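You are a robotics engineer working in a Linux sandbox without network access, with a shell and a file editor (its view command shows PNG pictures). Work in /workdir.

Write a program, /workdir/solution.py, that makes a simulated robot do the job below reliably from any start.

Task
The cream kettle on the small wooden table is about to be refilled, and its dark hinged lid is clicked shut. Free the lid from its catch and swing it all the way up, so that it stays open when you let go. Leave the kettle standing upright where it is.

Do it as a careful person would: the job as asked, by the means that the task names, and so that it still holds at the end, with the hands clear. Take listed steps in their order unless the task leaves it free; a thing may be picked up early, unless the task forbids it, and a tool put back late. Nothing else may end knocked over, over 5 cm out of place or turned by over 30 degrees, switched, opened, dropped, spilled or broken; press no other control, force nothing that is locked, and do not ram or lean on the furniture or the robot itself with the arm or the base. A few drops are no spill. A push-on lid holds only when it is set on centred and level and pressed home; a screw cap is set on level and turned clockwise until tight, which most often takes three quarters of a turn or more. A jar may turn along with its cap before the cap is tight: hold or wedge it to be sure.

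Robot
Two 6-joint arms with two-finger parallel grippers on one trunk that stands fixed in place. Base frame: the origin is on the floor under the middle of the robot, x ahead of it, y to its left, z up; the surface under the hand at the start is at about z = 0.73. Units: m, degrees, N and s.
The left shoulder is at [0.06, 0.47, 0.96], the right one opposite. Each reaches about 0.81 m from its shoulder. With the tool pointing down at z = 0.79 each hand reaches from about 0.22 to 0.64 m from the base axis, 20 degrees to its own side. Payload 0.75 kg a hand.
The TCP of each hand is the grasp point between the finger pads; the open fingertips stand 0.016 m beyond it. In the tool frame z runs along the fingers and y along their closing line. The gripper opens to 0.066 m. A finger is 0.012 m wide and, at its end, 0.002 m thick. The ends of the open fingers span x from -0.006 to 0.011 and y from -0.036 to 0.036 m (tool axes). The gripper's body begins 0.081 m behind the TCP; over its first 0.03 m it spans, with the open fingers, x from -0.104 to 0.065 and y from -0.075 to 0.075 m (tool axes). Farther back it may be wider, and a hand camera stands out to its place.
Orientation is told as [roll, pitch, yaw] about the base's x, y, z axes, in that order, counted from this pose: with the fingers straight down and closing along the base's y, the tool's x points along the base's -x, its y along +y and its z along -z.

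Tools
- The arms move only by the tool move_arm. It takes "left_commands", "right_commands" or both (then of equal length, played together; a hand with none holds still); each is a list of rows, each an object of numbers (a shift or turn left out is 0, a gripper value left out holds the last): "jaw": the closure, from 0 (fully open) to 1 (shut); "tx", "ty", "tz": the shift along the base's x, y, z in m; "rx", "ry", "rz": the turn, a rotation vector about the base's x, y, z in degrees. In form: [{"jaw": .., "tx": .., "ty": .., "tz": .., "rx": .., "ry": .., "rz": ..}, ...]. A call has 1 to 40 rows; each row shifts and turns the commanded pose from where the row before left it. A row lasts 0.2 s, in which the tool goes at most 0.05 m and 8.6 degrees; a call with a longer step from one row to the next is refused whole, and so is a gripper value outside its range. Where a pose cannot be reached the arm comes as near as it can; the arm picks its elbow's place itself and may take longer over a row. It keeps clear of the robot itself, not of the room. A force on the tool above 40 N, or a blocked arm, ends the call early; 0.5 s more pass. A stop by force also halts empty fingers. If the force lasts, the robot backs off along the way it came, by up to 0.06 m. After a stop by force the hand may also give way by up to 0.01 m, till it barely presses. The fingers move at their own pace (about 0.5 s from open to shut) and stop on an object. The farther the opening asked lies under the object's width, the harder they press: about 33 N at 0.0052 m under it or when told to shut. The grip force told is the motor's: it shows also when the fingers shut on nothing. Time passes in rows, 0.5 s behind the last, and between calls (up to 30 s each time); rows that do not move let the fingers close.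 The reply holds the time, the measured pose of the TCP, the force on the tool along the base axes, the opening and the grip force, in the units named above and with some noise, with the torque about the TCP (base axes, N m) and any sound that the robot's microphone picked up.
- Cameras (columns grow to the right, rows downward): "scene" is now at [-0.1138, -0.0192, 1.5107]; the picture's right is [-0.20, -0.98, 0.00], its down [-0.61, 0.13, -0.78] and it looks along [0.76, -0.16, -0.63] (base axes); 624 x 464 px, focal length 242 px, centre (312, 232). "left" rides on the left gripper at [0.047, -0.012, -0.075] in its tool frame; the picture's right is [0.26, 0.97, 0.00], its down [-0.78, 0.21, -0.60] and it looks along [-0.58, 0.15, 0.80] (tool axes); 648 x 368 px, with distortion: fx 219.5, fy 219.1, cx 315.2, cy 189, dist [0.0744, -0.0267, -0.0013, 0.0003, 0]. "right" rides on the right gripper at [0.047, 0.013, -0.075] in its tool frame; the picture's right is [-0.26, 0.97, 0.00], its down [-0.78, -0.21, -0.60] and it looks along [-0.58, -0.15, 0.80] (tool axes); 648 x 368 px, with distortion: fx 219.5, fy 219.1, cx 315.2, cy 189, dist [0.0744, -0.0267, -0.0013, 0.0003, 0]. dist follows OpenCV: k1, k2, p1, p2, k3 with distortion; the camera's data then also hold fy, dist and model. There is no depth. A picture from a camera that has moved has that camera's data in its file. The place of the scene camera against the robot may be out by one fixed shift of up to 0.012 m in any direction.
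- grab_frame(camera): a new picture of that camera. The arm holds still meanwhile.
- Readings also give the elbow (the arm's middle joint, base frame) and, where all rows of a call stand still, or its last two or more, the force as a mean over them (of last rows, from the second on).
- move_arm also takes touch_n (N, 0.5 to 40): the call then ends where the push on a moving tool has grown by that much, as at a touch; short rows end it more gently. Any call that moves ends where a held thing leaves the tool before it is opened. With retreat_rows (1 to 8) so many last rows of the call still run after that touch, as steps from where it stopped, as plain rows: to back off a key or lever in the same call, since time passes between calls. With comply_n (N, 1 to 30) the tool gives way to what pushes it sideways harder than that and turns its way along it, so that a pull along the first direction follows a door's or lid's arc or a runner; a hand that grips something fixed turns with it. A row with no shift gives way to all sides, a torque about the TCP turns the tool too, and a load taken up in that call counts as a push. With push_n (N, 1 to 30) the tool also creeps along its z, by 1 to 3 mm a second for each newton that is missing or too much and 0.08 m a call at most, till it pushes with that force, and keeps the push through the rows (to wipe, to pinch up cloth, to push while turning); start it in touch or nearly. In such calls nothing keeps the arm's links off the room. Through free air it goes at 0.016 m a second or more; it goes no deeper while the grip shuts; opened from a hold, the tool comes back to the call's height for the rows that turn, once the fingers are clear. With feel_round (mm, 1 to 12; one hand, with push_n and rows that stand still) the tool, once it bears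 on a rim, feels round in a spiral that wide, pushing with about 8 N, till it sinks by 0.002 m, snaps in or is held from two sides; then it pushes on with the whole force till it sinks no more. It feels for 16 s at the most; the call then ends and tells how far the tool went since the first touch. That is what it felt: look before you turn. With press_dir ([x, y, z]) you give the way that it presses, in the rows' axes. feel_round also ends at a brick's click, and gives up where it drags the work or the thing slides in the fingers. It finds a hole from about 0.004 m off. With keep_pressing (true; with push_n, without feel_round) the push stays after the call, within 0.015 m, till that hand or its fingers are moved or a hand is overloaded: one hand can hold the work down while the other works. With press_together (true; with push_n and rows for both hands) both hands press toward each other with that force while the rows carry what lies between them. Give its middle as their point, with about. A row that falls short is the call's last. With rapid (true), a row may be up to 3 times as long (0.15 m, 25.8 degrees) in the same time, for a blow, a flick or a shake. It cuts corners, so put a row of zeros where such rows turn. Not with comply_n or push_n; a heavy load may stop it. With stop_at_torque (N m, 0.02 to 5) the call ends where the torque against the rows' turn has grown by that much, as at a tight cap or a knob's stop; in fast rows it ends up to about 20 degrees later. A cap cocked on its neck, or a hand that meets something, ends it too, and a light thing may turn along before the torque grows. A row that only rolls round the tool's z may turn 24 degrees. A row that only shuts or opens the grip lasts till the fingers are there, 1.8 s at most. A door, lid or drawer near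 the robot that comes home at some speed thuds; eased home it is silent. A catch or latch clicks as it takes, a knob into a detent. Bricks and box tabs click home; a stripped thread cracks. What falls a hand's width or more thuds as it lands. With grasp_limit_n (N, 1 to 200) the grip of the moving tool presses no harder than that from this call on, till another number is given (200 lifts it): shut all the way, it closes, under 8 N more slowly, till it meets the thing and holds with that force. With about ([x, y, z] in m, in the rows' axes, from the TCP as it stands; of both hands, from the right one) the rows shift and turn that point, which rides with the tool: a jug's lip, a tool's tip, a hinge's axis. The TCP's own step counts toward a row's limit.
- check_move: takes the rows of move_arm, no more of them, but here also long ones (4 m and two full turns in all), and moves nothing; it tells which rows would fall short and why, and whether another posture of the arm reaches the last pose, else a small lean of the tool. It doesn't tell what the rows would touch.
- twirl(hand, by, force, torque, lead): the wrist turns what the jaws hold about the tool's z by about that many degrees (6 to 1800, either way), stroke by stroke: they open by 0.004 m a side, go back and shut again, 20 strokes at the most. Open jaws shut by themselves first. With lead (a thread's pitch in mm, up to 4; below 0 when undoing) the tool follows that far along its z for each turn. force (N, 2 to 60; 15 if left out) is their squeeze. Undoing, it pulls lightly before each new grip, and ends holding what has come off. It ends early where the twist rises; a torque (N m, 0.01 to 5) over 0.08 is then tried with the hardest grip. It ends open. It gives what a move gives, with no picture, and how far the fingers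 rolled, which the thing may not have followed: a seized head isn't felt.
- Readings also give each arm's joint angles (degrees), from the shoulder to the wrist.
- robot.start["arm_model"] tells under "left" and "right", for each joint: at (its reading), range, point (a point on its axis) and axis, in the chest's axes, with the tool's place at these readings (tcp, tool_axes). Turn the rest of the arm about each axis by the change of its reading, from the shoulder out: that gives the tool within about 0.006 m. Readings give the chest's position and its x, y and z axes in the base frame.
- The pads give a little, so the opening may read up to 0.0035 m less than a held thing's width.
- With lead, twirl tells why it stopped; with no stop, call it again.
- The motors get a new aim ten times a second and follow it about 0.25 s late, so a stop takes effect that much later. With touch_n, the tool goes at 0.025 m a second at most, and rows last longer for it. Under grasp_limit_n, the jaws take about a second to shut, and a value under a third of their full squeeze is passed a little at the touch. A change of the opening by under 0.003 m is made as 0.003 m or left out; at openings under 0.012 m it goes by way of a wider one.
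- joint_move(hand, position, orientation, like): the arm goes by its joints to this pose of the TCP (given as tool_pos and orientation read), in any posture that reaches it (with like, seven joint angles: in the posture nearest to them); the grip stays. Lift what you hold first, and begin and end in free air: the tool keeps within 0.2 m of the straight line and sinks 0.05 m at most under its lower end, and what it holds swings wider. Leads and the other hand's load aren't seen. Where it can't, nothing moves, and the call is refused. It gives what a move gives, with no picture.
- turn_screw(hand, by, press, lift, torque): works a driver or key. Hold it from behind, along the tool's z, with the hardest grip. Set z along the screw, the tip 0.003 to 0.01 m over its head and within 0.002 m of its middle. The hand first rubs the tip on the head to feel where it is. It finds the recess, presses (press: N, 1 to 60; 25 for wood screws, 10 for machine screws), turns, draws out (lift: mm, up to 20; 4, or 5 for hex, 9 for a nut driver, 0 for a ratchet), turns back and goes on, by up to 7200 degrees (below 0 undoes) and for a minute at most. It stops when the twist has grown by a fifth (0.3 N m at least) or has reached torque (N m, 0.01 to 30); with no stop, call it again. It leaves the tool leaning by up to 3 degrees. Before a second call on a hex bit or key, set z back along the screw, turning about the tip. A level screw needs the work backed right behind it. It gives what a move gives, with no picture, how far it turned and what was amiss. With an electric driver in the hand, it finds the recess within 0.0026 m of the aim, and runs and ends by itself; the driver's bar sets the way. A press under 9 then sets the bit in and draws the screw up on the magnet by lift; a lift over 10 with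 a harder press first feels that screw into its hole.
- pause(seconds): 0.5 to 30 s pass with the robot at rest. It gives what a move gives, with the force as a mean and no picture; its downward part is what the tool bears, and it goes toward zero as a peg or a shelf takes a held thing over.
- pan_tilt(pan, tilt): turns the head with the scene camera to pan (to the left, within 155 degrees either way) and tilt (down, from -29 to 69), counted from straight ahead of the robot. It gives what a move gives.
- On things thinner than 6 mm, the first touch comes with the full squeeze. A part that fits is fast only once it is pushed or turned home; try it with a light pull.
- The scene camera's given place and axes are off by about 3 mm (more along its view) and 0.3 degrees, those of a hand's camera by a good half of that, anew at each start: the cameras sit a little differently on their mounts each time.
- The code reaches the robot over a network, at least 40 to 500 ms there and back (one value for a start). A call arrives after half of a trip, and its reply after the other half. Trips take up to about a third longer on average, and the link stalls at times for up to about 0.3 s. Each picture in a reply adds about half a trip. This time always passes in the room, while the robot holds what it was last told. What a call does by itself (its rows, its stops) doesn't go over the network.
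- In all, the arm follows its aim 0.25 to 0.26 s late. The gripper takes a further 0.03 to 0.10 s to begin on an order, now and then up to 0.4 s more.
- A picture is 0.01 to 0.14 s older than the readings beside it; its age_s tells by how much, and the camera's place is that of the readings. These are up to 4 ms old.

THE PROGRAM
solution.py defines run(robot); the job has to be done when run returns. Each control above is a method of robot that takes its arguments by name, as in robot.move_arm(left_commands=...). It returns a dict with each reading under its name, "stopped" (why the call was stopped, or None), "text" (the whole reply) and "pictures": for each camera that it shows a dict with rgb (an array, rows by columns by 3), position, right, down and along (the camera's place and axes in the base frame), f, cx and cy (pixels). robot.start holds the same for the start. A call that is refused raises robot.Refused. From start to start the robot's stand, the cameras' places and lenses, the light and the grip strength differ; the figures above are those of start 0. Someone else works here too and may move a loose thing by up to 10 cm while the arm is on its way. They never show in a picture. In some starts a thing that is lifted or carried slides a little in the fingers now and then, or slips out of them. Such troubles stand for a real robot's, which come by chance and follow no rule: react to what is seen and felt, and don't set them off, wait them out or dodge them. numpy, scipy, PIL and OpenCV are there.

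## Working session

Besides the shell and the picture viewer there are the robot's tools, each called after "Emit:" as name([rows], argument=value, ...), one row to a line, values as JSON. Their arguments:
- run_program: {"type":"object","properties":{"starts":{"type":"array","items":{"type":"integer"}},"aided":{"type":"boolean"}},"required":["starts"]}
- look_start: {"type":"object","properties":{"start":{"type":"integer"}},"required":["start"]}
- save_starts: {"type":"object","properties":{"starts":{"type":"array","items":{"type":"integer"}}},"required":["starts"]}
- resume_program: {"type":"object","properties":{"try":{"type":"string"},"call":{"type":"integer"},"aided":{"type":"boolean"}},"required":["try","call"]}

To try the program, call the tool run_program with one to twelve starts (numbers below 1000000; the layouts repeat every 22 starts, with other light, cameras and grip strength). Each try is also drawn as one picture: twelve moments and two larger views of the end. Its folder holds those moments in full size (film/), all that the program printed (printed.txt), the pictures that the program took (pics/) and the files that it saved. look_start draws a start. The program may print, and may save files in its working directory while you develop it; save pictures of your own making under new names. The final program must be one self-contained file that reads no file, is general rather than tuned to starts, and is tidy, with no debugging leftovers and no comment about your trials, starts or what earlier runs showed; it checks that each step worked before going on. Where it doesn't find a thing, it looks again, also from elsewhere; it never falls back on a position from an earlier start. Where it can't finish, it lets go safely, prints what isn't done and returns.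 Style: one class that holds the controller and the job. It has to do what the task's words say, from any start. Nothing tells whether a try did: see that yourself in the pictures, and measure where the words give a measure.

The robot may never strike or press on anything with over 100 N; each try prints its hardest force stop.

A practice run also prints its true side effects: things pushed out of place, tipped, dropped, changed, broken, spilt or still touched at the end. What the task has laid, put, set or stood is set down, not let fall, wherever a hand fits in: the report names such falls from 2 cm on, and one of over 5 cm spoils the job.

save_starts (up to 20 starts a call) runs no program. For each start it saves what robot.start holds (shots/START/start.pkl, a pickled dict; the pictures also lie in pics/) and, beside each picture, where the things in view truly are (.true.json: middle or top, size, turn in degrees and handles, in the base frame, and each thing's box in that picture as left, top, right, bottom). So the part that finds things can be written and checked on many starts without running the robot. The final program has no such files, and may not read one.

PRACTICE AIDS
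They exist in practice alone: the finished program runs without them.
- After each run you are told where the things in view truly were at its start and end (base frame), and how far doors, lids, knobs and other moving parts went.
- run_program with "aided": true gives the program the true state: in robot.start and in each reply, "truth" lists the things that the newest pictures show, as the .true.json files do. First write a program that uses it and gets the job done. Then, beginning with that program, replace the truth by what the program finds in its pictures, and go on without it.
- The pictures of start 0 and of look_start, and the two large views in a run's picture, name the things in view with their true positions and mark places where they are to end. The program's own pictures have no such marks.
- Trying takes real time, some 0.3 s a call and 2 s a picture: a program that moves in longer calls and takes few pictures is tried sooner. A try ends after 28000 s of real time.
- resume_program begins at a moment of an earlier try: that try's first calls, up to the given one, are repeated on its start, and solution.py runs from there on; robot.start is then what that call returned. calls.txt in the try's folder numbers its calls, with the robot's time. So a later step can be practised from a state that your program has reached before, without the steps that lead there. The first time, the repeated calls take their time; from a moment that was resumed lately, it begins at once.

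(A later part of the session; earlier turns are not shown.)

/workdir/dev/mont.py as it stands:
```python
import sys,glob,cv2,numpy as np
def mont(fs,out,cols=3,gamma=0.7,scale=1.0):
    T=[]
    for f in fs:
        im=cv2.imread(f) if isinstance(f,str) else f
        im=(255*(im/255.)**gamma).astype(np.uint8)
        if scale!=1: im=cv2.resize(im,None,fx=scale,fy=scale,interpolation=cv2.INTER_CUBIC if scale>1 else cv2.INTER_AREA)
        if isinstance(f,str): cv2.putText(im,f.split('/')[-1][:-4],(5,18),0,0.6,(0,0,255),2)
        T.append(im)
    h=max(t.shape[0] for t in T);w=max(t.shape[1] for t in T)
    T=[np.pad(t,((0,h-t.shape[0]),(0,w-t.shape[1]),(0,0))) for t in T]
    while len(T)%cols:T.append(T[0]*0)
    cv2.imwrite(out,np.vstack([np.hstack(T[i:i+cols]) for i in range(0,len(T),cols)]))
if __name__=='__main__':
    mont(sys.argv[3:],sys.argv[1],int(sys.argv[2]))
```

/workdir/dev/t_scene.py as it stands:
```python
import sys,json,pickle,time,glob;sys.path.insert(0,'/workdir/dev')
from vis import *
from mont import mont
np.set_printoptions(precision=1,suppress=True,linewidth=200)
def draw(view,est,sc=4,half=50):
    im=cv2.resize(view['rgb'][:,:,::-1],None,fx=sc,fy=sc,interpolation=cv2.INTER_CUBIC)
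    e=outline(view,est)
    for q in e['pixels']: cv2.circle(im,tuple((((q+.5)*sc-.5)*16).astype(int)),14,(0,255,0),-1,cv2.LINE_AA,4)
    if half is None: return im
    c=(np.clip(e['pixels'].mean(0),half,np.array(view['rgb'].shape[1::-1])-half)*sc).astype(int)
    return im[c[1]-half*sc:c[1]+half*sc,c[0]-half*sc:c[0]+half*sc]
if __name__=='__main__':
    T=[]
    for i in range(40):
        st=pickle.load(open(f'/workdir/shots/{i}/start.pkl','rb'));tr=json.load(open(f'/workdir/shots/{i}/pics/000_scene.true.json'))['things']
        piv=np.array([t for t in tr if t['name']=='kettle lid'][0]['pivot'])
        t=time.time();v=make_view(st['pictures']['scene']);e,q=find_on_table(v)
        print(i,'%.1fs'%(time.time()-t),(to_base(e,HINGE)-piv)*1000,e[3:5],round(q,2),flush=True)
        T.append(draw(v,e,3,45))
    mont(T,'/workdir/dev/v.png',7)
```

```bash
cd /workdir && cat dev/job.py && cat dev/wrap.py && cat dev/build.sh
```

```text
# Hand poses in the kettle's frame. Tilts are degrees from straight down.
KNOB_DEPTH = 0.007                    # the knob's middle lies this far beyond the TCP
KNOB_WIDTHS = (0.018, 0.026)          # openings that mean a grip across the knob's head
SPOUT_LOOK = (np.array([-0.04, 0, 0.335]), 20)
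SPOUT_HOVER = (np.array([-0.085, 0, 0.26]), 70)
SPOUT_REST = (np.array([-0.066, 0, 0.207]), 70)

# The joints are soft, so a push is set by how far the aim lies beyond the tool.
HOLD_DOWN = 0.018
MOST_PULL = 0.055
SAG = 0.012

GOOD_FIT = 0.6
OPEN_ENOUGH = LID_STOP - 7
ATTEMPTS = 5


class KettleOpener:
    """One hand holds the kettle down by its spout while the other pulls the lid
    off its catch by the knob and swings it to its stop. A step that doesn't work
    raises RuntimeError; the hands then let go and the job starts from a new look."""

    def __init__(self, robot):
        self.robot = robot
        self.reading = robot.start
        self.aim = {hand: self.pose(hand) for hand in ("left", "right")}
        self.puller = self.holder = None
        self.near = set()
        self.spout_shift = 0.0
        self.felt_stop = False

    # Moving

    def pose(self, hand):
        angles = Rotation.from_euler("xyz", self.reading[f"{hand}_orientation"], degrees=True)
        return np.array(self.reading[f"{hand}_tool_pos"]), angles.as_matrix() @ np.diag([-1, 1, -1])

    def position(self, hand):
        return self.pose(hand)[0]

    def lead(self, hand):
        """How far the hand's aim lies ahead of the hand."""
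        return self.aim[hand][0] - self.position(hand)

    def steer(self, hand, poses, step=0.02, jaw=None):
        """Takes the hand's aim through the poses and lets the hand settle."""
        rows = []
        for position, axes in poses:
            shift = position - self.aim[hand][0]
            spin = Rotation.from_matrix(axes @ self.aim[hand][1].T).as_rotvec(degrees=True)
            count = int(max(np.linalg.norm(shift) / step, np.linalg.norm(spin) / (300 * step))) + 1
            rows += [dict(zip(("tx", "ty", "tz", "rx", "ry", "rz"), (np.r_[shift, spin] / count).tolist()))] * count
            self.aim[hand] = position, axes
        rows += [{"tx": 0.0}] * (2 if jaw is None else 5)
        if jaw is not None:
            rows = [dict(row, jaw=jaw) for row in rows]
        for first in range(0, len(rows), 40):
            try:
                self.reading = self.robot.move_arm(**{f"{hand}_commands": rows[first:first + 40]})
                trouble = self.reading["stopped"] or ("out of reach" in self.reading["text"] and "out of reach")
            except self.robot.Refused as refusal:
                trouble = refusal
            if trouble:
                self.aim[hand] = self.pose(hand)
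                raise RuntimeError(f"the {hand} arm stopped: {trouble}")

    def nudge(self, hand, shift, step=0.01, jaw=None):
        position, axes = self.aim[hand]
        self.steer(hand, [(position + shift, axes)], step, jaw)

    def reach(self, hand, pose, within, step=0.01):
        """Brings the hand itself to the pose, making up for what it trails its aim by."""
        position, axes = pose
        for _ in range(2):
            self.steer(hand, [(position + self.lead(hand), axes)], step)
            miss = np.linalg.norm(position - self.position(hand))
            if miss < within:
                return
        if miss > 2 * within:
            raise RuntimeError(f"the {hand} hand did not get to its place")

    def park(self):
        for hand, side in (("left", 1), ("right", -1)):
            axes = turn(Z, -60 * side) @ np.diag([-1, 1, -1])
            self.steer(hand, [(np.array([0.32, 0.25 * side, 1.13]), axes)], jaw=0.0)

    @staticmethod
    def knob_pose(kettle, angle, standoff=0.0):
        """The pulling hand's pose at the knob. It comes from the handle's side and tilts
        less than the lid does, so that it stays clear of the handle."""
        axes = turn(Y, 45 + 0.45 * min(angle, LID_STOP)) @ np.diag([1, -1, -1])
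        point = swung(KNOB, angle) - (KNOB_DEPTH + standoff) * axes[:, 2]
        return to_base(kettle, point), turn(-kettle[SKEW]) @ turn(Z, kettle[YAW]) @ axes

    @staticmethod
    def spout_pose(kettle, point, tilt):
        axes = turn(Y, -tilt) @ np.diag([-1, 1, -1])
        return to_base(kettle, point), turn(-kettle[SKEW]) @ turn(Z, kettle[YAW]) @ axes

    # Looking

    def picture(self, camera):
        picture = self.robot.grab_frame(camera=camera)["pictures"][camera]
        if camera == "scene":
            return make_view(picture)
        return make_view(picture, (*self.pose(camera), self.reading[f"{camera}_grip_width"]))

    def survey(self):
        """Finds the kettle with the head's camera, turning the head if need be."""
        for direction in (None, (0, 50), (20, 45), (-20, 45)):
            if direction:
                self.reading = self.robot.pan_tilt(pan=direction[0], tilt=direction[1])
            kettle, support = find_on_table(self.picture("scene"))
            if support > GOOD_FIT:
                kettle[LID] = np.clip(kettle[LID], 0, 90) * (kettle[LID] > 3)
                return kettle
        raise RuntimeError("no upright kettle is to be seen")

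    def look(self, hand, kettle, first):
        """Where the kettle is as this hand's readings count, from its own camera."""
        shift, skew, reach = (0.012, 3.5, 60) if first else (0.004, 1.2, 21)
        spread = np.array([shift, shift, shift, 0.2, 2 if kettle[LID] > 3 else 0.1, skew, skew, skew])
        for _ in range(2):
            seen, support = find_near(self.picture(hand), kettle, spread, reach)
            if support > GOOD_FIT and np.linalg.norm(seen[PLACE] - kettle[PLACE]) < 0.018 + shift:
                return seen
        raise RuntimeError(f"the {hand} camera does not show the kettle where it was")

    def check_unmoved(self, kettle):
        spread = np.array([0.02, 0.02, 0.001, 1, 1, 0.01, 0.01, 0.01])
        seen, support = refine(self.picture("scene"), kettle, kettle, spread, (8, 5, 3))
        print('UNMOVED', (seen-kettle)[:3]*1000, round(support,2))
        if support < 0.4 or np.linalg.norm(seen[PLACE] - kettle[PLACE]) > 0.008:
            raise RuntimeError("the kettle has been moved")

    # The steps

    def hover_over_spout(self, kettle):
        hand = self.holder
        self.steer(hand, [self.spout_pose(kettle, *SPOUT_LOOK)])
        self.near.add(hand)
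        kettle = self.look(hand, kettle, first=True)
        self.steer(hand, [self.spout_pose(kettle, *SPOUT_HOVER)], jaw=0.5)
        return kettle

    def grip_knob(self, kettle):
        hand = self.puller
        self.steer(hand, [self.knob_pose(kettle, kettle[LID], 0.10)])
        self.near.add(hand)
        kettle = self.look(hand, kettle, first=True)
        for standoff in (0.045, 0.02):
            self.reach(hand, self.knob_pose(kettle, kettle[LID], standoff), 0.008)
            kettle = self.look(hand, kettle, first=False)
        for standoff, within in ((0.009, 0.005), (0, 0.003)):
            self.reach(hand, self.knob_pose(kettle, kettle[LID], standoff), within, step=0.004)
        self.nudge(hand, 0, jaw=1.0)
        self.check_grip()
        return kettle

    def check_grip(self):
        if not KNOB_WIDTHS[0] < self.reading[f"{self.puller}_grip_width"] < KNOB_WIDTHS[1]:
            raise RuntimeError("the knob is not in the grip")

    def hold_down(self, kettle):
        """Lowers the holding fingers onto the spout's rim until they bear on it."""
        hand = self.holder
        rest, axes = self.spout_pose(kettle, SPOUT_REST[0] - X * self.spout_shift, SPOUT_REST[1])
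        for height in (0.035, 0.025, 0.016):
            self.reach(hand, (rest + height * Z, axes), 0.006)
        free_lead = self.lead(hand)[2]
        while self.lead(hand)[2] > free_lead - HOLD_DOWN:
            if self.position(hand)[2] < rest[2] - 0.015:
                raise RuntimeError("the fingers did not meet the spout")
            self.nudge(hand, -0.005 * Z, step=0.003)

    def lid_angle(self, kettle):
        """The lid's angle, from where the pulling hand is on its arc."""
        angles = np.arange(-5, 110, 0.25)
        arc = np.array([self.knob_pose(kettle, angle)[0] for angle in angles])
        return angles[np.linalg.norm(arc - self.position(self.puller), axis=1).argmin()]

    def free_catch(self, kettle):
        """Pulls the knob up a little harder each time, without turning, until the lid comes."""
        level = self.position(self.holder)[2]
        upward = turn(Z, kettle[YAW]) @ (0.15, 0, 1)
        shut = self.position(self.puller)[2]
        while self.position(self.puller)[2] < shut + 0.004:
            if self.lead(self.puller)[2] > MOST_PULL or self.position(self.holder)[2] > level + 0.005:
                self.spout_shift += 0.005
                raise RuntimeError("the lid did not come off its catch")
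            self.nudge(self.puller, 0.005 * upward, step=0.003)
            self.check_grip()

    def swing_open(self, kettle):
        """Leads the knob round the hinge until the hand is held up by the lid's stop."""
        def follow(angles):
            poses = [self.knob_pose(kettle, angle) for angle in angles]
            self.steer(self.puller, [(position + SAG * Z, axes) for position, axes in poses], step=0.005)
            self.check_grip()
            return angles[-1] - self.lid_angle(kettle)

        angle, least_lag = self.lid_angle(kettle) + 3, np.inf
        while angle < LID_STOP + 20:
            angles = angle + 3 * np.arange(1, 5 if angle < LID_STOP - 20 else 2)
            angle, lag = angles[-1], follow(angles)
            if lag > 20:
                break
            if angle > LID_STOP - 20:
                least_lag = min(least_lag, lag)
            if angle - lag > LID_STOP - 6 and lag > least_lag + 3:
                return
        raise RuntimeError("the lid did not come to its stop")

    def let_go(self):
        """Takes the strain off, opens the grip and draws both hands back the way they came."""
        if self.puller in self.near:
            hand = self.puller
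            if self.reading[f"{hand}_grip_width"] < KNOB_WIDTHS[1]:
                self.nudge(hand, 0.5 * SAG * Z - self.lead(hand), step=0.003)
                self.nudge(hand, 0, jaw=0.3)
            self.nudge(hand, SAG * Z - 0.08 * self.aim[hand][1][:, 2])
            self.near.remove(hand)
        if self.holder in self.near:
            hand = self.holder
            self.nudge(hand, (0.04 + SAG - self.lead(hand)[2]) * Z)
            self.nudge(hand, -0.06 * self.aim[hand][1][:, 2])
            self.near.remove(hand)

    def open_lid(self, kettle):
        self.felt_stop = False
        self.puller, self.holder = ("left", "right") if np.sin(np.radians(kettle[YAW])) > 0 else ("right", "left")
        at_spout = self.hover_over_spout(kettle)
        at_knob = self.grip_knob(kettle)
        self.check_unmoved(kettle)
        self.hold_down(at_spout)
        if at_knob[LID] < 3:
            self.free_catch(at_knob)
        self.swing_open(at_knob)
        self.felt_stop = True

    def run(self):
        for attempt in range(ATTEMPTS + 1):
            try:
                self.let_go()
                self.park()
                kettle = self.survey()
                if self.felt_stop and kettle[LID] >= OPEN_ENOUGH:
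                    print(f"Done: the lid stands open at about {kettle[LID]:.0f} degrees.")
                    return
                if attempt < ATTEMPTS:
                    self.open_lid(kettle)
            except RuntimeError as trouble:
                print(f"Starting again: {trouble}.")
        print("Not done: the kettle's lid was not seen standing fully open.")


def run(robot):
    KettleOpener(robot).run()


# ---- dev wrapper ----
import pickle
np.set_printoptions(precision=1, suppress=True, linewidth=220)
class Spy:
    def __init__(s, r): s.r=r; s.start=r.start; s.Refused=r.Refused; s.last=r.start; s.n=0; s.job=None
    def tr(s,L):
        T={t['name']:t for t in L.get('truth',[])}
        if 'kettle lid' in T and 'kettle' in T:
            return f" | lid {T['kettle lid']['now']} k {T['kettle']['centre']} {T['kettle']['yaw']} {T['kettle']['tilt']}"
        return ''
    def move_arm(s,**k):
        L=s.last=s.r.move_arm(**k); s.n+=1; h='left' if 'left_commands' in k else 'right'
        p=np.array(L[h+'_tool_pos']); extra=[x for x in L['text'].split('\n') if not x.startswith(('left','right','chest','head','time','truth'))]
        print(f"{s.n:3d} {h[0]} t{L['time']:.0f}",p*1000,'lead',(s.job.aim[h][0]-p)*1000,'F',np.round(L[h+'_force']).astype(int),'w',L[h+'_grip_width'],s.tr(L),L['stopped'] or '',extra or '')
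        return L
    def pan_tilt(s,**k): s.n+=1; s.last=s.r.pan_tilt(**k); return s.last
    def pause(s,**k): s.n+=1; s.last=s.r.pause(**k); return s.last
    def grab_frame(s,camera):
        r=s.r.grab_frame(camera=camera); s.n+=1; d=dict(s.last); d.update(r); s.snap=d
        pickle.dump(d,open(f'snap_{s.n:03d}_{camera}.pkl','wb')); return r
def spy_on(robot):
    global find_near, find_on_table
    spy=Spy(robot); fn,ft=find_near,find_on_table
    def rep(tag,e,q):
        T={t['name']:t for t in spy.snap.get('truth',[])}
        err=(to_base(e,HINGE)-T['kettle lid']['pivot'])*1000 if 'kettle lid' in T else ''
        print(f'{spy.n:3d} SEE',tag,e[:3]*1000,e[3:],'q %.2f'%q,'err',err); pickle.dump(e,open(f'est_{spy.n:03d}.pkl','wb')); return e,q
    find_near=lambda *a: rep('hand',*fn(*a))
    find_on_table=lambda *a: rep('scene',*ft(*a))
    job=spy.job=KettleOpener(spy)
    for name in ('hover_over_spout','grip_knob','hold_down','free_catch','swing_open','let_go'):
        def wrapped(*a,f=getattr(job,name),name=name):
            print('--',name); r=f(*a)
            if name in SNAPS: spy.grab_frame(SNAPS[name])
            return r
        setattr(job,name,wrapped)
    return job
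SNAPS={'grip_knob':'left','hold_down':'right'}
def run(robot):
    r=robot.check_move(right_commands=[dict(tx=.1,ty=0.,tz=0.),dict(tx=.3,ty=.1)]); print({k:v for k,v in r.items()})
    r=robot.check_move(right_commands=[dict(tx=.05,ty=0.,tz=0.)]); print({k:v for k,v in r.items()})
    spy_on(robot).run()

cd /workdir; cat dev/vis.py dev/job.py > dev/core.py
if [ "$1" = final ]; then cp dev/core.py solution.py; else cat dev/core.py dev/wrap.py $1 > solution.py; fi
```

```bash
cd /workdir && cat dev/vis.py && cat dev/show.py && ls runs dev
```

```text
import cv2
import numpy as np
from scipy.ndimage import map_coordinates
from scipy.optimize import least_squares
from scipy.spatial.transform import Rotation

X, Y, Z = np.eye(3)

# The kettle's own frame: origin in the middle of its foot, x toward the
# handle, z up. The lid opens by a positive turn about y. Lengths in m.
TABLE_HEIGHT = 0.73
HINGE = np.array([0.061, 0.0, 0.199])
KNOB = np.array([-0.0137, 0.0, 0.222])
LID_STOP = 82.0
LID_FRONT = -0.0405
BODY_PROFILE = [(0.070, 0.006), (0.078, 0.018), (0.0772, 0.04), (0.0729, 0.08),
                (0.0668, 0.135), (0.060, 0.193)]
LID_PROFILE = [(0.058, 0.1996), (0.058, 0.2016), (0.052, 0.204), (0.0435, 0.206),
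               (0.029, 0.2085), (0.0145, 0.2101), (0.001, 0.2106)]
KNOB_PROFILE = [(0.0072, -0.0046), (0.0108, -0.0028), (0.012, 0.0),
                (0.0108, 0.003), (0.0078, 0.0046)]
HANDLE_PATH = [(0.06, 0.1783), (0.105, 0.1783), (0.1215, 0.162), (0.1263, 0.0622),
               (0.1057, 0.0412), (0.075, 0.0412)]

# An estimate is a vector: the kettle's place, its yaw, the lid's angle, and the
# rotation vector by which the camera truly differs from its reading (degrees).
PLACE, YAW, LID, SKEW = slice(0, 3), 3, 4, slice(5, 8)


def turn(axis, degrees=1.0):
    """Matrix of a turn about an axis whose length scales the angle."""
    return Rotation.from_rotvec(np.radians(degrees) * np.asarray(axis)).as_matrix()


def lathe(profile, centre=(0, 0, 0), sides=48):
    """Vertices of a solid turned about z from its (radius, height) profile."""
    angles = np.linspace(0, 2 * np.pi, sides, endpoint=False)
    return np.array([(r * np.cos(a), r * np.sin(a), z)
                     for r, z in profile for a in angles]) + centre


def kettle_parts():
    """The kettle as convex parts: name, vertices, whether it swings with the lid."""
    lid = lathe(LID_PROFILE, sides=72)
    front = lid[:, 0] < LID_FRONT
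    chord = np.sqrt((lid[front, :2] ** 2).sum(1) - LID_FRONT ** 2)
    lid[front, :2] = np.c_[np.full(len(chord), LID_FRONT), np.sign(lid[front, 1]) * chord]
    spout = [(x, side * y, z) for side in (-1, 1) for x, y, z in
             [(-0.082, 0.006, 0.199), (-0.04, 0.047, 0.198), (-0.045, 0.04, 0.16), (-0.066, 0, 0.15)]]
    pin = lathe([(0.0036, -0.016), (0.0036, 0.016)], sides=12)[:, [0, 2, 1]] + HINGE
    ball = lathe([(0.011 * np.cos(a), 0.011 * np.sin(a)) for a in np.linspace(-1.5, 1.5, 9)], sides=16)
    joints = [ball + (x, 0, z) for x, z in HANDLE_PATH]
    return [("body", lathe(BODY_PROFILE), False),
            ("spout", np.array(spout), False),
            ("pin", pin, False),
            ("lid", lid, True),
            ("knob", lathe(KNOB_PROFILE, KNOB, 24), True),
            ("stem", lathe([(0.005, -0.013), (0.005, -0.003)], KNOB, 12), True),
            *[("handle", np.vstack(pair), False) for pair in zip(joints, joints[1:])]]


PARTS = kettle_parts()


def swung(points, angle):
    """Points of the shut lid, with the lid opened by that angle."""
    return (points - HINGE) @ turn(Y, angle).T + HINGE


def to_base(estimate, points):
    return points @ turn(Z, estimate[YAW]).T + estimate[PLACE]


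def to_camera(view, estimate, points, on_lid=False):
    points = np.where(np.reshape(on_lid, (-1, 1)), swung(points, estimate[LID]), points)
    as_read = (to_base(estimate, points) - view["pivot"]) @ turn(estimate[SKEW]) + view["pivot"]
    return (as_read - view["position"]) @ view["axes"].T


def to_pixels(view, points):
    x, y = points[:, 0] / points[:, 2], points[:, 1] / points[:, 2]
    k1, k2, p1, p2, k3 = view.get("dist", np.zeros(5))
    r2 = np.minimum(x * x + y * y, 3.0)
    gain = 1 + r2 * (k1 + r2 * (k2 + r2 * k3))
    column = x * gain + 2 * p1 * x * y + p2 * (r2 + 2 * x * x)
    row = y * gain + 2 * p2 * x * y + p1 * (r2 + 2 * y * y)
    return np.c_[view["f"] * column + view["cx"], view.get("fy", view["f"]) * row + view["cy"]] - 0.5


def make_view(picture, tool=None):
    """A picture made ready for fitting. With tool (position, axes, opening) it is
    a hand camera's, which pivots about the TCP and is partly hidden by the fingers."""
    rgb = cv2.GaussianBlur(picture["rgb"].astype(np.float32), (0, 0), 0.8) + 10
    view = dict(picture, position=np.array(picture["position"]),
                axes=np.array([picture["right"], picture["down"], picture["along"]]),
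                light=np.log(rgb.mean(2)), warmth=np.log(rgb[..., 0] / rgb[..., 2]),
                free=np.pad(np.ones(np.subtract(rgb.shape[:2], 8), np.uint8), 4))
    view["pivot"] = view["position"]
    if tool:
        view["pivot"], axes, opening = tool
        finger = np.array([(0.010, -0.002, 0.018), (-0.006, -0.002, 0.018), (0.010, 0.004, 0.018),
                           (0.022, 0.03, -0.035), (0.022, -0.002, -0.035), (-0.02, -0.002, -0.06),
                           (0.022, 0.04, -0.055), (0.022, -0.002, -0.06)]) + Y * opening / 2
        for side in (-1, 1):
            corners = (finger * (1, side, 1)) @ axes.T + view["pivot"] - view["position"]
            pixels = to_pixels(view, corners @ view["axes"].T)
            cv2.fillConvexPoly(view["free"], cv2.convexHull(pixels.astype(np.int32)), 0)
    return view


def sample(image, pixels):
    return map_coordinates(image, [pixels[..., 1], pixels[..., 0]], order=1, mode="nearest")


def covers(hull, points):
    """Which of the points lie in a convex polygon, or right at its border."""
    sides = np.roll(hull, -1, 0) - hull
    outward = np.c_[sides[:, 1], -sides[:, 0]] / np.linalg.norm(sides, axis=1)[:, None]
    return (points @ outward.T - (hull * outward).sum(1)).max(1) < 0.001


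def outline(view, estimate):
    """Points along the kettle's silhouette as the estimate predicts it."""
    hulls, rims = [], []
    for name, vertices, on_lid in PARTS:
        seen = to_camera(view, estimate, vertices, on_lid)
        ahead = np.flatnonzero(seen[:, 2] > 0.015)
        if len(ahead) < 4:
            continue
        flat = (seen[ahead, :2] / seen[ahead, 2:]).astype(np.float32)
        corners = cv2.convexHull(flat * 1000, returnPoints=False)[:, 0]
        hulls.append(flat[corners])
        loop = ahead[np.r_[corners, corners[0]]]
        pixels = to_pixels(view, seen[loop])
        run = np.r_[0, np.cumsum(np.minimum(np.linalg.norm(np.diff(pixels, axis=0), axis=1), 150))]
        spacing = np.clip(run[-1] / 120, 1.5, 6)
        at = np.interp(np.arange(spacing / 2, run[-1], spacing), run, np.arange(len(run)))
        first, share = loop[at.astype(int)], at[:, None] % 1
        along = vertices[loop[at.astype(int) + 1]] - vertices[first]
        rims.append((name, on_lid, vertices[first] + share * along, along))
    points = np.vstack([rim[2] for rim in rims] or [np.zeros((0, 3))])
    along = np.vstack([rim[3] for rim in rims] or [np.zeros((0, 3))])
    part = np.repeat(np.arange(len(rims)), [len(rim[2]) for rim in rims])
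    names = np.array([rim[0] for rim in rims], str)[part]
    on_lid = np.array([rim[1] for rim in rims], bool)[part]
    seen = to_camera(view, estimate, points, on_lid)
    pixels = to_pixels(view, seen)
    tangents = to_pixels(view, to_camera(view, estimate, points + 0.01 * along, on_lid)) - pixels
    normals = tangents[:, ::-1] * (1, -1) / (np.linalg.norm(tangents, axis=1)[:, None] + 1e-12)
    keep = (sample(view["free"], pixels) > 0) & (names != "spout")
    keep &= (names != "body") | (points[:, 2] < 0.185)
    for index, hull in enumerate(hulls):
        keep &= (part == index) | ~covers(hull, seen[:, :2] / seen[:, 2:])
    return dict(points=points[keep], on_lid=on_lid[keep], names=names[keep],
                pixels=pixels[keep], normals=normals[keep])


def edge_strength(edge, light_step, warmth_step):
    """How well steps outward across the outline suit it: the wood is warmer
    than the cream body, and nearly everything is lighter than the dark parts."""
    warmer = np.maximum(warmth_step, 0)
    return np.where((edge["names"] == "body")[:, None], np.hypot(1.5 * warmer, 0.7 * light_step),
                    np.hypot(np.maximum(light_step, 0), 0.7 * warmer))


def nearest_edges(view, edge, reach):
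    """For each outline point, the offset (px) along its normal to the best edge
    within reach, and a weight from 0 to 1."""
    offsets = np.arange(-reach - 1, reach + 1.01, 0.5)
    line = edge["pixels"][:, None] + offsets[:, None] * edge["normals"][:, None]
    light, warmth = sample(view["light"], line), sample(view["warmth"], line)
    strength = edge_strength(edge, light[:, 4:] - light[:, :-4], warmth[:, 4:] - warmth[:, :-4])
    offsets = offsets[2:-2]
    best = (strength * np.exp(-0.5 * (offsets / reach) ** 2)).argmax(1)
    rows, inner = np.arange(len(best)), np.clip(best, 1, len(offsets) - 2)
    before, peak, after = (strength[rows, inner + k] for k in (-1, 0, 1))
    vertex = 0.5 * (before - after) / np.minimum(before - 2 * peak + after, -1e-9)
    weight = np.clip(peak / 0.15, 0, 1) * (peak > 0.04) * (best == inner)
    return offsets[inner] + 0.5 * np.clip(vertex, -1, 1), weight


def solve(view, estimate, prior, spread, edge, misfit):
    """The estimate near the prior that makes misfit(the outline's pixels) least."""
    def residuals(change):
        pixels = to_pixels(view, to_camera(view, prior + change * spread, edge["points"], edge["on_lid"]))
        return np.r_[misfit(pixels), change]
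    return prior + spread * least_squares(residuals, (estimate - prior) / spread, max_nfev=8).x


def refine(view, estimate, prior, spread, reaches):
    """Draws the outline onto the picture's edges, searching ever closer. Returns the
    estimate and the share of its outline that lies on an edge."""
    for reach in reaches:
        edge = outline(view, estimate)
        if len(edge["points"]) < 30:
            return estimate, 0.0
        offset, weight = nearest_edges(view, edge, reach)

        def misfit(pixels):
            miss = ((pixels - edge["pixels"]) * edge["normals"]).sum(1) - offset
            return weight * np.sign(miss) * np.sqrt(np.log1p((miss / max(reach / 5, 0.7)) ** 2))
        estimate = solve(view, estimate, prior, spread, edge, misfit)
    offset, weight = nearest_edges(view, outline(view, estimate), 4)
    return estimate, float(np.mean((weight > 0.3) * np.exp(-0.5 * (offset / 1.2) ** 2)))


def gradients(view, blur):
    """Gradients of light and warmth, softly limited to the length 1."""
    fields = []
    for image, faint in ((view["light"], 0.06), (view["warmth"], 0.04)):
        field = np.dstack(np.gradient(cv2.GaussianBlur(image, (0, 0), blur))[::-1]) * blur
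        fields.append(field / np.sqrt((field ** 2).sum(2, keepdims=True) + (faint / 2) ** 2))
    return np.dstack(fields) * view["free"][..., None]


def best_shift(fields, edge, reach, step):
    """The shift of the outline in the picture that best agrees with the gradients."""
    if len(edge["points"]) < 10:
        return 0.0, np.zeros(2)
    shifts = np.mgrid[-reach:reach + 1:step, -reach:reach + 1:step].reshape(2, -1).T
    pixels = np.rint(edge["pixels"]).astype(int)[:, None] + shifts
    pixels = np.clip(pixels, 0, np.subtract(fields.shape[1::-1], 1))
    found = fields[pixels[..., 1], pixels[..., 0]].reshape(*pixels.shape[:2], 2, 2)
    light, warmth = np.einsum("psfk,pk->fps", found, edge["normals"].astype(np.float32)) ** 3
    score = np.where((edge["names"] == "body")[:, None], 0.7 * warmth + 0.3 * abs(light),
                     0.7 * light + 0.3 * np.maximum(warmth, 0)).mean(0)
    return score.max(), shifts[score.argmax()]


def search(view, guesses, spread, blur, reach, step, keep):
    """The most promising of the guesses, each moved to where its outline agrees best."""
    fields = gradients(view, blur)
    tried = []
    for guess in guesses:
        edge = outline(view, guess)
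        tried.append((*best_shift(fields, edge, reach, step), guess, edge))
    tried.sort(key=lambda entry: -entry[0])
    return [solve(view, guess, guess, spread, edge, lambda pixels: (pixels - edge["pixels"] - shift).ravel() / 4)
            for _, shift, guess, edge in tried[:keep]]


def changed(estimate, index, value):
    result = estimate.copy()
    result[index] = value
    return result


def find_on_table(view):
    """Looks for the kettle all over the table in a picture of the scene camera."""
    slide = np.array([0.05, 0.05, 1e-4, 0.01, 0.01, 0.01, 0.01, 0.01])
    spread = np.array([0.02, 0.02, 0.008, 15, 15, 0.1, 0.1, 0.1])
    grid = [np.array([x, y, TABLE_HEIGHT, yaw, 0, 0, 0, 0]) for yaw in (-90, 90)
            for x in np.arange(0.22, 0.6, 0.07) for y in np.arange(-0.28, 0.3, 0.07)]
    fits = []
    for rough in search(view, grid, slide, 1.5, 16, 2, 3):
        turned = [changed(rough, YAW, yaw) for yaw in range(-180, 180, 10)]
        facing, = search(view, turned, slide, 1.0, 3, 1, 1)
        opened = [changed(facing, LID, angle) for angle in np.linspace(0, LID_STOP, 13)]
        for guess in search(view, opened, slide, 1.0, 3, 1, 2):
            fits.append(refine(view, guess, guess, spread, (4, 3, 3)))
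    return max(fits, key=lambda fit: fit[1])


def find_near(view, prior, spread, reach):
    """Looks for the kettle in a hand camera's picture, within reach (px) of the prior."""
    guesses = [prior + np.r_[0, 0, rise, 0, 0, roll * view["axes"][2]]
               for rise in (-spread[2], 0, spread[2]) for roll in np.array([-1.5, 0, 1.5]) * spread[5]]
    fits = [refine(view, guess, prior, spread, (12, 8, 6, 4, 3))
            for guess in [prior] + search(view, guesses, spread, 2.5, reach, 3, 3)]
    return max(fits, key=lambda fit: fit[1])
import sys,pickle,glob,os;sys.path.insert(0,'/workdir/dev')
from vis import *
from mont import mont
from t_scene import draw
from base import ori
def loadv(f):
    d=pickle.load(open(f,'rb'));(c,p),=d['pictures'].items()
    v=make_view(p) if c=='scene' else make_view(p,(np.array(d[c+'_tool_pos']),ori(d[c+'_orientation']),d[c+'_grip_width']))
    g=os.path.dirname(f)+'/est_'+os.path.basename(f)[5:8]+'.pkl'
    return v,c,(pickle.load(open(g,'rb')) if os.path.exists(g) else None),d
def tile(f):
    v,c,e,d=loadv(f)
    if c=='scene': im=draw(v,e,4,50) if e is not None else v['rgb'][:,:,::-1]
    else:
        im=draw(v,e,2,None) if e is not None else cv2.resize(v['rgb'][:,:,::-1],None,fx=2,fy=2,interpolation=cv2.INTER_CUBIC)
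        im=im[:400,340:980]
    im=np.ascontiguousarray(im);cv2.putText(im,f.split('runs/')[-1][:-4],(5,18),0,.6,(0,0,255),2);return im
if __name__=='__main__':
    mont([tile(f) for f in sys.argv[2:]],'/workdir/dev/v.png',int(sys.argv[1]),gamma=.6)
dev:
S.pkl
S2.pkl
base.py
build.sh
calib.py
calib2.py
cam.py
core.py
job.py
kin.py
m_left.png
m_right.png
m_scene.png
mont.py
show.py
t_hand.py
t_reach.py
t_scene.py
tq.py
v.png
v2.png
vis.py
wrap.py

runs:
003_start0
004_start0
005_start0
006_start1
007_start0
008_start0
009_start0
009_start1
009_start2
010_start3
010_start4
010_start5
010_start6
010_start7
010_start8
```

```bash
cd /workdir && cut -c1-200 runs/010_start6/printed.txt | head -70; ls runs/010_start6
```

```text
{'stopped': None, 'text': 'right hand would fall short: row 2 (row 2: joint 5 at its end (1 is at the shoulder); short by 0.286 m and 0.0 degrees; no clear posture reaches the last pose from here)', '
{'stopped': None, 'text': 'every row is in reach', 'every row is in reach': '', 'truth': [{'name': 'kettle lid', 'centre': [0.389, -0.032, 0.929], 'handles': [[0.389, -0.048, 0.952]], 'moves': 'turns'
-- let_go
  1 l t4 [ 320.9  247.5 1126.8] lead [-0.9  2.5  3.2] F [ 10 -10   6] w 0.066  | lid -0.0 k [0.389, -0.004, 0.828] 90.0 0  
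  2 r t8 [ 323.2 -244.9 1126.4] lead [-3.2 -5.1  3.6] F [12 11  8] w 0.066  | lid -0.0 k [0.389, -0.004, 0.828] 90.0 0  
  3 SEE scene [392.7 -34.8 726.6] [88.7  0.9 -0.   0.  -0. ] q 0.89 err [ 5.1 -0.8 -3.4]
-- hover_over_spout
  4 r t13 [ 390.2  -79.  1063.4] lead [ 1.6  4.2 -1.8] F [-14 -15  -7] w 0.066  | lid -0.0 k [0.389, -0.004, 0.828] 90.0 0  
  5 SEE hand [386.  -32.  736.8] [88.7 -0.  -6.2 -4.7  3.1] q 0.86 err [-1.6  2.   6.8]
  6 r t18 [ 382.  -117.6 1002.6] lead [ 2.1  0.6 -5.8] F [0 2 6] w 0.033  | lid -0.0 k [0.389, -0.004, 0.828] 90.0 0  
-- grip_knob
  7 l t21 [ 391.2   32.9 1024.8] lead [ 2.9 -5.8 -0.5] F [-6  7  0] w 0.066  | lid -0.0 k [0.389, -0.004, 0.828] 90.0 0  
  8 SEE hand [382.6 -33.1 716.2] [88.7  0.  -2.1  3.6 -0.2] q 0.98 err [ -5.    0.9 -13.8]
  9 l t24 [382.3 -10.  974.1] lead [ 3.7 -5.8  0.4] F [-11  13  -1] w 0.066  | lid -0.0 k [0.389, -0.004, 0.828] 90.0 0  
 10 SEE hand [384.2 -38.3 720.4] [88.7 -0.  -3.8  4.   0.1] q 0.94 err [-3.4 -4.3 -9.6]
 11 l t27 [385.5 -33.8 961.1] lead [ 2.5 -4.9  0.7] F [-12  14  -2] w 0.066  | lid -0.0 k [0.389, -0.004, 0.828] 90.0 0  
 12 SEE hand [386.6 -37.5 720.6] [88.7 -0.  -3.8  3.9  1.6] q 0.91 err [-0.9 -3.5 -9.4]
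 13 l t29 [386.3 -39.6 953.7] lead [ 2.8 -5.2  1. ] F [-12  13   0] w 0.066  | lid -0.0 k [0.389, -0.004, 0.828] 90.0 0  
 14 l t31 [386.7 -45.1 948. ] lead [ 2.5 -6.3  0.6] F [-9 11  1] w 0.066  | lid -0.0 k [0.389, -0.004, 0.828] 90.0 0  
 15 l t34 [385.3 -46.7 948.3] lead [ 3.9 -4.7  0.3] F [-7  9  2] w 0.0228  | lid -0.0 k [0.389, -0.004, 0.828] 90.0 0  
UNMOVED [-0.  -0.4  0.5] 0.84
-- hold_down
 18 r t36 [ 383.8 -102.1  978.2] lead [ 3.6  5.5 -2. ] F [-11  -8   2] w 0.033  | lid -0.0 k [0.389, -0.004, 0.828] 90.0 0  
 19 r t37 [384.5 -98.  968. ] lead [ 3.6  5.5 -1.2] F [-10  -8   4] w 0.033  | lid -0.0 k [0.389, -0.004, 0.828] 90.0 0  
 20 r t39 [386.1 -96.9 961.6] lead [ 2.   4.4 -3. ] F [-5 -4  5] w 0.033  | lid -0.0 k [0.389, -0.004, 0.828] 90.0 0  
 21 r t40 [387.3 -96.3 961.1] lead [ 0.8  3.8 -7.5] F [-5 -4  7] w 0.033  | lid -0.0 k [0.389, -0.004, 0.828] 90.0 0  
 22 r t42 [388.  -95.4 960.7] lead [  0.1   2.9 -12.1] F [-6 -3 10] w 0.033  | lid -0.0 k [0.389, -0.004, 0.828] 90.0 0  
 23 r t43 [389.  -94.8 960.4] lead [ -0.9   2.3 -16.8] F [-2 -2 13] w 0.033  | lid -0.0 k [0.389, -0.004, 0.828] 90.0 0  
 24 r t45 [389.8 -94.4 959.9] lead [ -1.7   1.9 -21.3] F [-7 -4 16] w 0.033  | lid -0.0 k [0.389, -0.004, 0.828] 90.0 0  
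-- free_catch
 26 l t46 [385.5 -46.7 948.2] lead [ 3.7 -3.9  5.4] F [-5  6  0] w 0.0228  | lid -0.0 k [0.389, -0.004, 0.828] 90.0 0  
 27 l t48 [385.3 -46.5 948.3] lead [ 3.9 -3.4 10.3] F [-6  4 -6] w 0.0228  | lid -0.0 k [0.389, -0.004, 0.828] 90.0 0  
 28 l t49 [385.2 -45.4 948.6] lead [ 4.1 -3.7 15. ] F [-10   8  -9] w 0.0228  | lid -0.0 k [0.389, -0.004, 0.828] 90.0 0  
 29 l t51 [384.8 -44.8 949. ] lead [ 4.5 -3.6 19.6] F [ -7   4 -10] w 0.0228  | lid -0.0 k [0.389, -0.003, 0.828] 90.0 1  
 30 l t52 [384.4 -43.3 949.6] lead [ 4.9 -4.3 24. ] F [ -5   3 -12] w 0.0228  | lid -0.0 k [0.389, -0.003, 0.829] 90.0 1  
 31 l t54 [384.6 -42.2 950.1] lead [ 4.7 -4.7 28.5] F [ -6   5 -15] w 0.0228  | lid -0.0 k [0.389, -0.002, 0.829] 90.0 1  
 32 l t55 [384.4 -40.8 950.6] lead [ 4.9 -5.3 33. ] F [ -8   7 -17] w 0.0228  | lid -0.0 k [0.388, -0.002, 0.829] 90.0 2  
 33 l t57 [383.8 -40.2 951.2] lead [ 5.5 -5.2 37.4] F [ -6   3 -17] w 0.0228  | lid -0.0 k [0.388, -0.001, 0.829] 90.0 2  
 34 l t58 [383.7 -38.9 951.5] lead [ 5.7 -5.7 42.1] F [ -4   2 -19] w 0.0228  | lid -0.0 k [0.388, -0.001, 0.829] 90.0 2  
 35 l t60 [383.7 -37.3 952.3] lead [ 5.7 -6.6 46.3] F [ -5   4 -21] w 0.0228  | lid -0.0 k [0.388, 0.0, 0.83] 90.0 2  
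-- swing_open
 36 l t63 [381.  -31.8 951.6] lead [ 5.7 -0.5 32.4] F [ 18 -25  -9] w 0.0228  | lid -0.0 k [0.388, 0.003, 0.83] 92.0 3  
 37 l t64 [379.8 -27.3 951.4] lead [ 7.2  6.7 43.7] F [-7  7 -3] w 0.0228  | lid 0.0 k [0.387, 0.008, 0.83] 92.0 3 stopped in row 3 (right hand): the force on the tool passed its limit at 40 N (the re
Starting again: the left arm stopped: stopped in row 3 (right hand): the force on the tool passed its limit at 40 N (the readings are from after the stop); the commanded pose is now the measured one.
-- let_go
 38 l t66 [379.8 -26.9 951.7] lead [ 0.  -0.4  5.7] F [-11  10  -7] w 0.0228  | lid 0.1 k [0.387, 0.008, 0.83] 92.0 3  ['stops so far: 1, the hardest at 40 N']
 39 l t68 [380.4 -27.8 953.4] lead [-0.6  0.5  4. ] F [-4  6 -4] w 0.0469  | lid 0.0 k [0.388, 0.006, 0.829] 91.0 2  ['stops so far: 1, the hardest at 40 N']
 40 l t71 [ 387.7   27.5 1014.6] lead [-3.5  5.4  7.3] F [ 13 -13  -1] w 0.0469  | lid 0.0 k [0.388, 0.006, 0.829] 91.0 2  ['stops so far: 1, the hardest at 40 N']
 41 r t73 [ 392.2  -94.9 1017.2] lead [-4.1  2.4 -6.5] F [ 1  0 -9] w 0.033  | lid -0.0 k [0.388, 0.002, 0.828] 91.0 0  ['stops so far: 1, the hardest at 40 N']
 42 r t76 [ 391.9 -150.2 1039.6] lead [ -6.7  -0.5 -14.4] F [14  8 -4] w 0.033  | lid -0.0 k [0.388, 0.002, 0.828] 91.0 0  ['stops so far: 1, the hardest at 40 N']
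 43 l t80 [ 325.7  244.3 1130.5] lead [-5.7  5.7 -0.5] F [ 1 -3 -7] w 0.0657  | lid -0.0 k [0.388, 0.002, 0.828] 91.0 0  ['stops so far: 1, the hardest at 40 N']
 44 r t84 [ 322.3 -252.6 1156.9] lead [ -2.3   2.6 -26.9] F [-11  -9 -12] w 0.066  | lid -0.0 k [0.388, 0.002, 0.828] 91.0 0  ['stops so far: 1, the hardest at 40 N']
 45 SEE scene [391.7 -29.1 726.1] [89.8  1.3 -0.   0.  -0. ] q 0.89 err [ 5.  -1.1 -3.9]
-- hover_over_spout
 46 r t90 [ 394.7  -73.2 1083.9] lead [ -3.1   4.1 -22.8] F [-15 -16 -10] w 0.066  | lid -0.0 k [0.388, 0.002, 0.828] 91.0 0  ['stops so far: 1, the hardest at 40 N']
 47 SEE hand [384.9 -26.3 738.2] [89.8 -0.  -6.1 -4.7  2.7] q 0.86 err [-1.9  1.7  8.2]
 48 r t94 [ 388.1 -111.4 1025.6] lead [ -3.6   0.1 -27.4] F [1 1 6] w 0.033  | lid -0.0 k [0.388, 0.002, 0.828] 91.0 0  ['stops so far: 1, the hardest at 40 N']
-- grip_knob
 49 l t98 [ 393.2   32.9 1029.5] lead [-1.2 -0.  -5.7] F [-12  11  -2] w 0.0657  | lid -0.0 k [0.388, 0.002, 0.828] 91.0 0  ['stops so far: 1, the hardest at 40 N']
 50 SEE hand [383.3 -26.  716.7] [89.8 -0.  -1.8  3.7  1.2] q 0.99 err [ -3.5   2.  -13.3]
 51 l t101 [384.9  -5.  980.9] lead [ -2.7   2.  -11.2] F [ 3 -1  6] w 0.0657  | lid -0.0 k [0.388, 0.002, 0.828] 91.0 0  ['stops so far: 1, the hardest at 40 N']
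 52 SEE hand [382.9 -31.9 720.5] [89.8 -0.  -3.7  3.9  0.8] q 0.94 err [-3.9 -3.9 -9.5]
 53 l t103 [381.5 -24.3 956.2] lead [-1.3 -0.2 -5.9] F [-11  14   0] w 0.0657  | lid -0.0 k [0.388, 0.002, 0.828] 91.0 0  ['stops so far: 1, the hardest at 40 N']
 54 SEE hand [384.2 -31.2 720.8] [89.8 -0.  -2.9  3.9  0.5] q 0.86 err [-2.6 -3.2 -9.2]
 55 l t106 [384.7 -32.5 954.1] lead [-1.8 -1.3 -5.9] F [-11  13   1] w 0.0657  | lid -0.0 k [0.388, 0.002, 0.828] 91.0 0  ['stops so far: 1, the hardest at 40 N']
 56 l t107 [382.5 -40.  948.4] lead [-0.2 -1.3 -6.6] F [-10  14   0] w 0.0657  | lid -0.0 k [0.388, 0.002, 0.828] 91.0 0  ['stops so far: 1, the hardest at 40 N']
 57 l t110 [383.1 -41.  948.8] lead [-0.8 -0.3 -7. ] F [-12  12   0] w 0.0228  | lid -0.0 k [0.388, 0.002, 0.828] 91.0 0  ['stops so far: 1, the hardest at 40 N']
UNMOVED [-0.1  0.1  0. ] 0.83
-- hold_down
 60 r t112 [385.7 -92.7 985.2] lead [ -3.2   1.8 -30. ] F [2 0 5] w 0.033  | lid -0.0 k [0.388, 0.002, 0.828] 91.0 0  ['stops so far: 1, the hardest at 40 N']
calls.txt
est_003.pkl
est_005.pkl
est_008.pkl
est_010.pkl
est_012.pkl
est_045.pkl
est_047.pkl
est_050.pkl
est_052.pkl
est_054.pkl
est_089.pkl
est_091.pkl
est_094.pkl
est_096.pkl
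est_098.pkl
est_134.pkl
est_136.pkl
est_137.pkl
est_140.pkl
est_141.pkl
est_147.pkl
est_151.pkl
film
film.png
pics
printed.txt
snap_003_scene.pkl
snap_005_right.pkl
snap_008_left.pkl
snap_010_left.pkl
snap_012_left.pkl
snap_016_left.pkl
snap_017_scene.pkl
snap_025_right.pkl
snap_045_scene.pkl
snap_047_right.pkl
snap_050_left.pkl
snap_052_left.pkl
snap_054_left.pkl
snap_058_left.pkl
snap_059_scene.pkl
snap_068_right.pkl
snap_089_scene.pkl
snap_091_right.pkl
snap_094_left.pkl
snap_096_left.pkl
snap_098_left.pkl
snap_102_left.pkl
snap_103_scene.pkl
snap_113_right.pkl
snap_134_scene.pkl
snap_136_right.pkl
snap_137_right.pkl
snap_140_left.pkl
snap_141_left.pkl
snap_147_scene.pkl
snap_151_scene.pkl
solution.py
```

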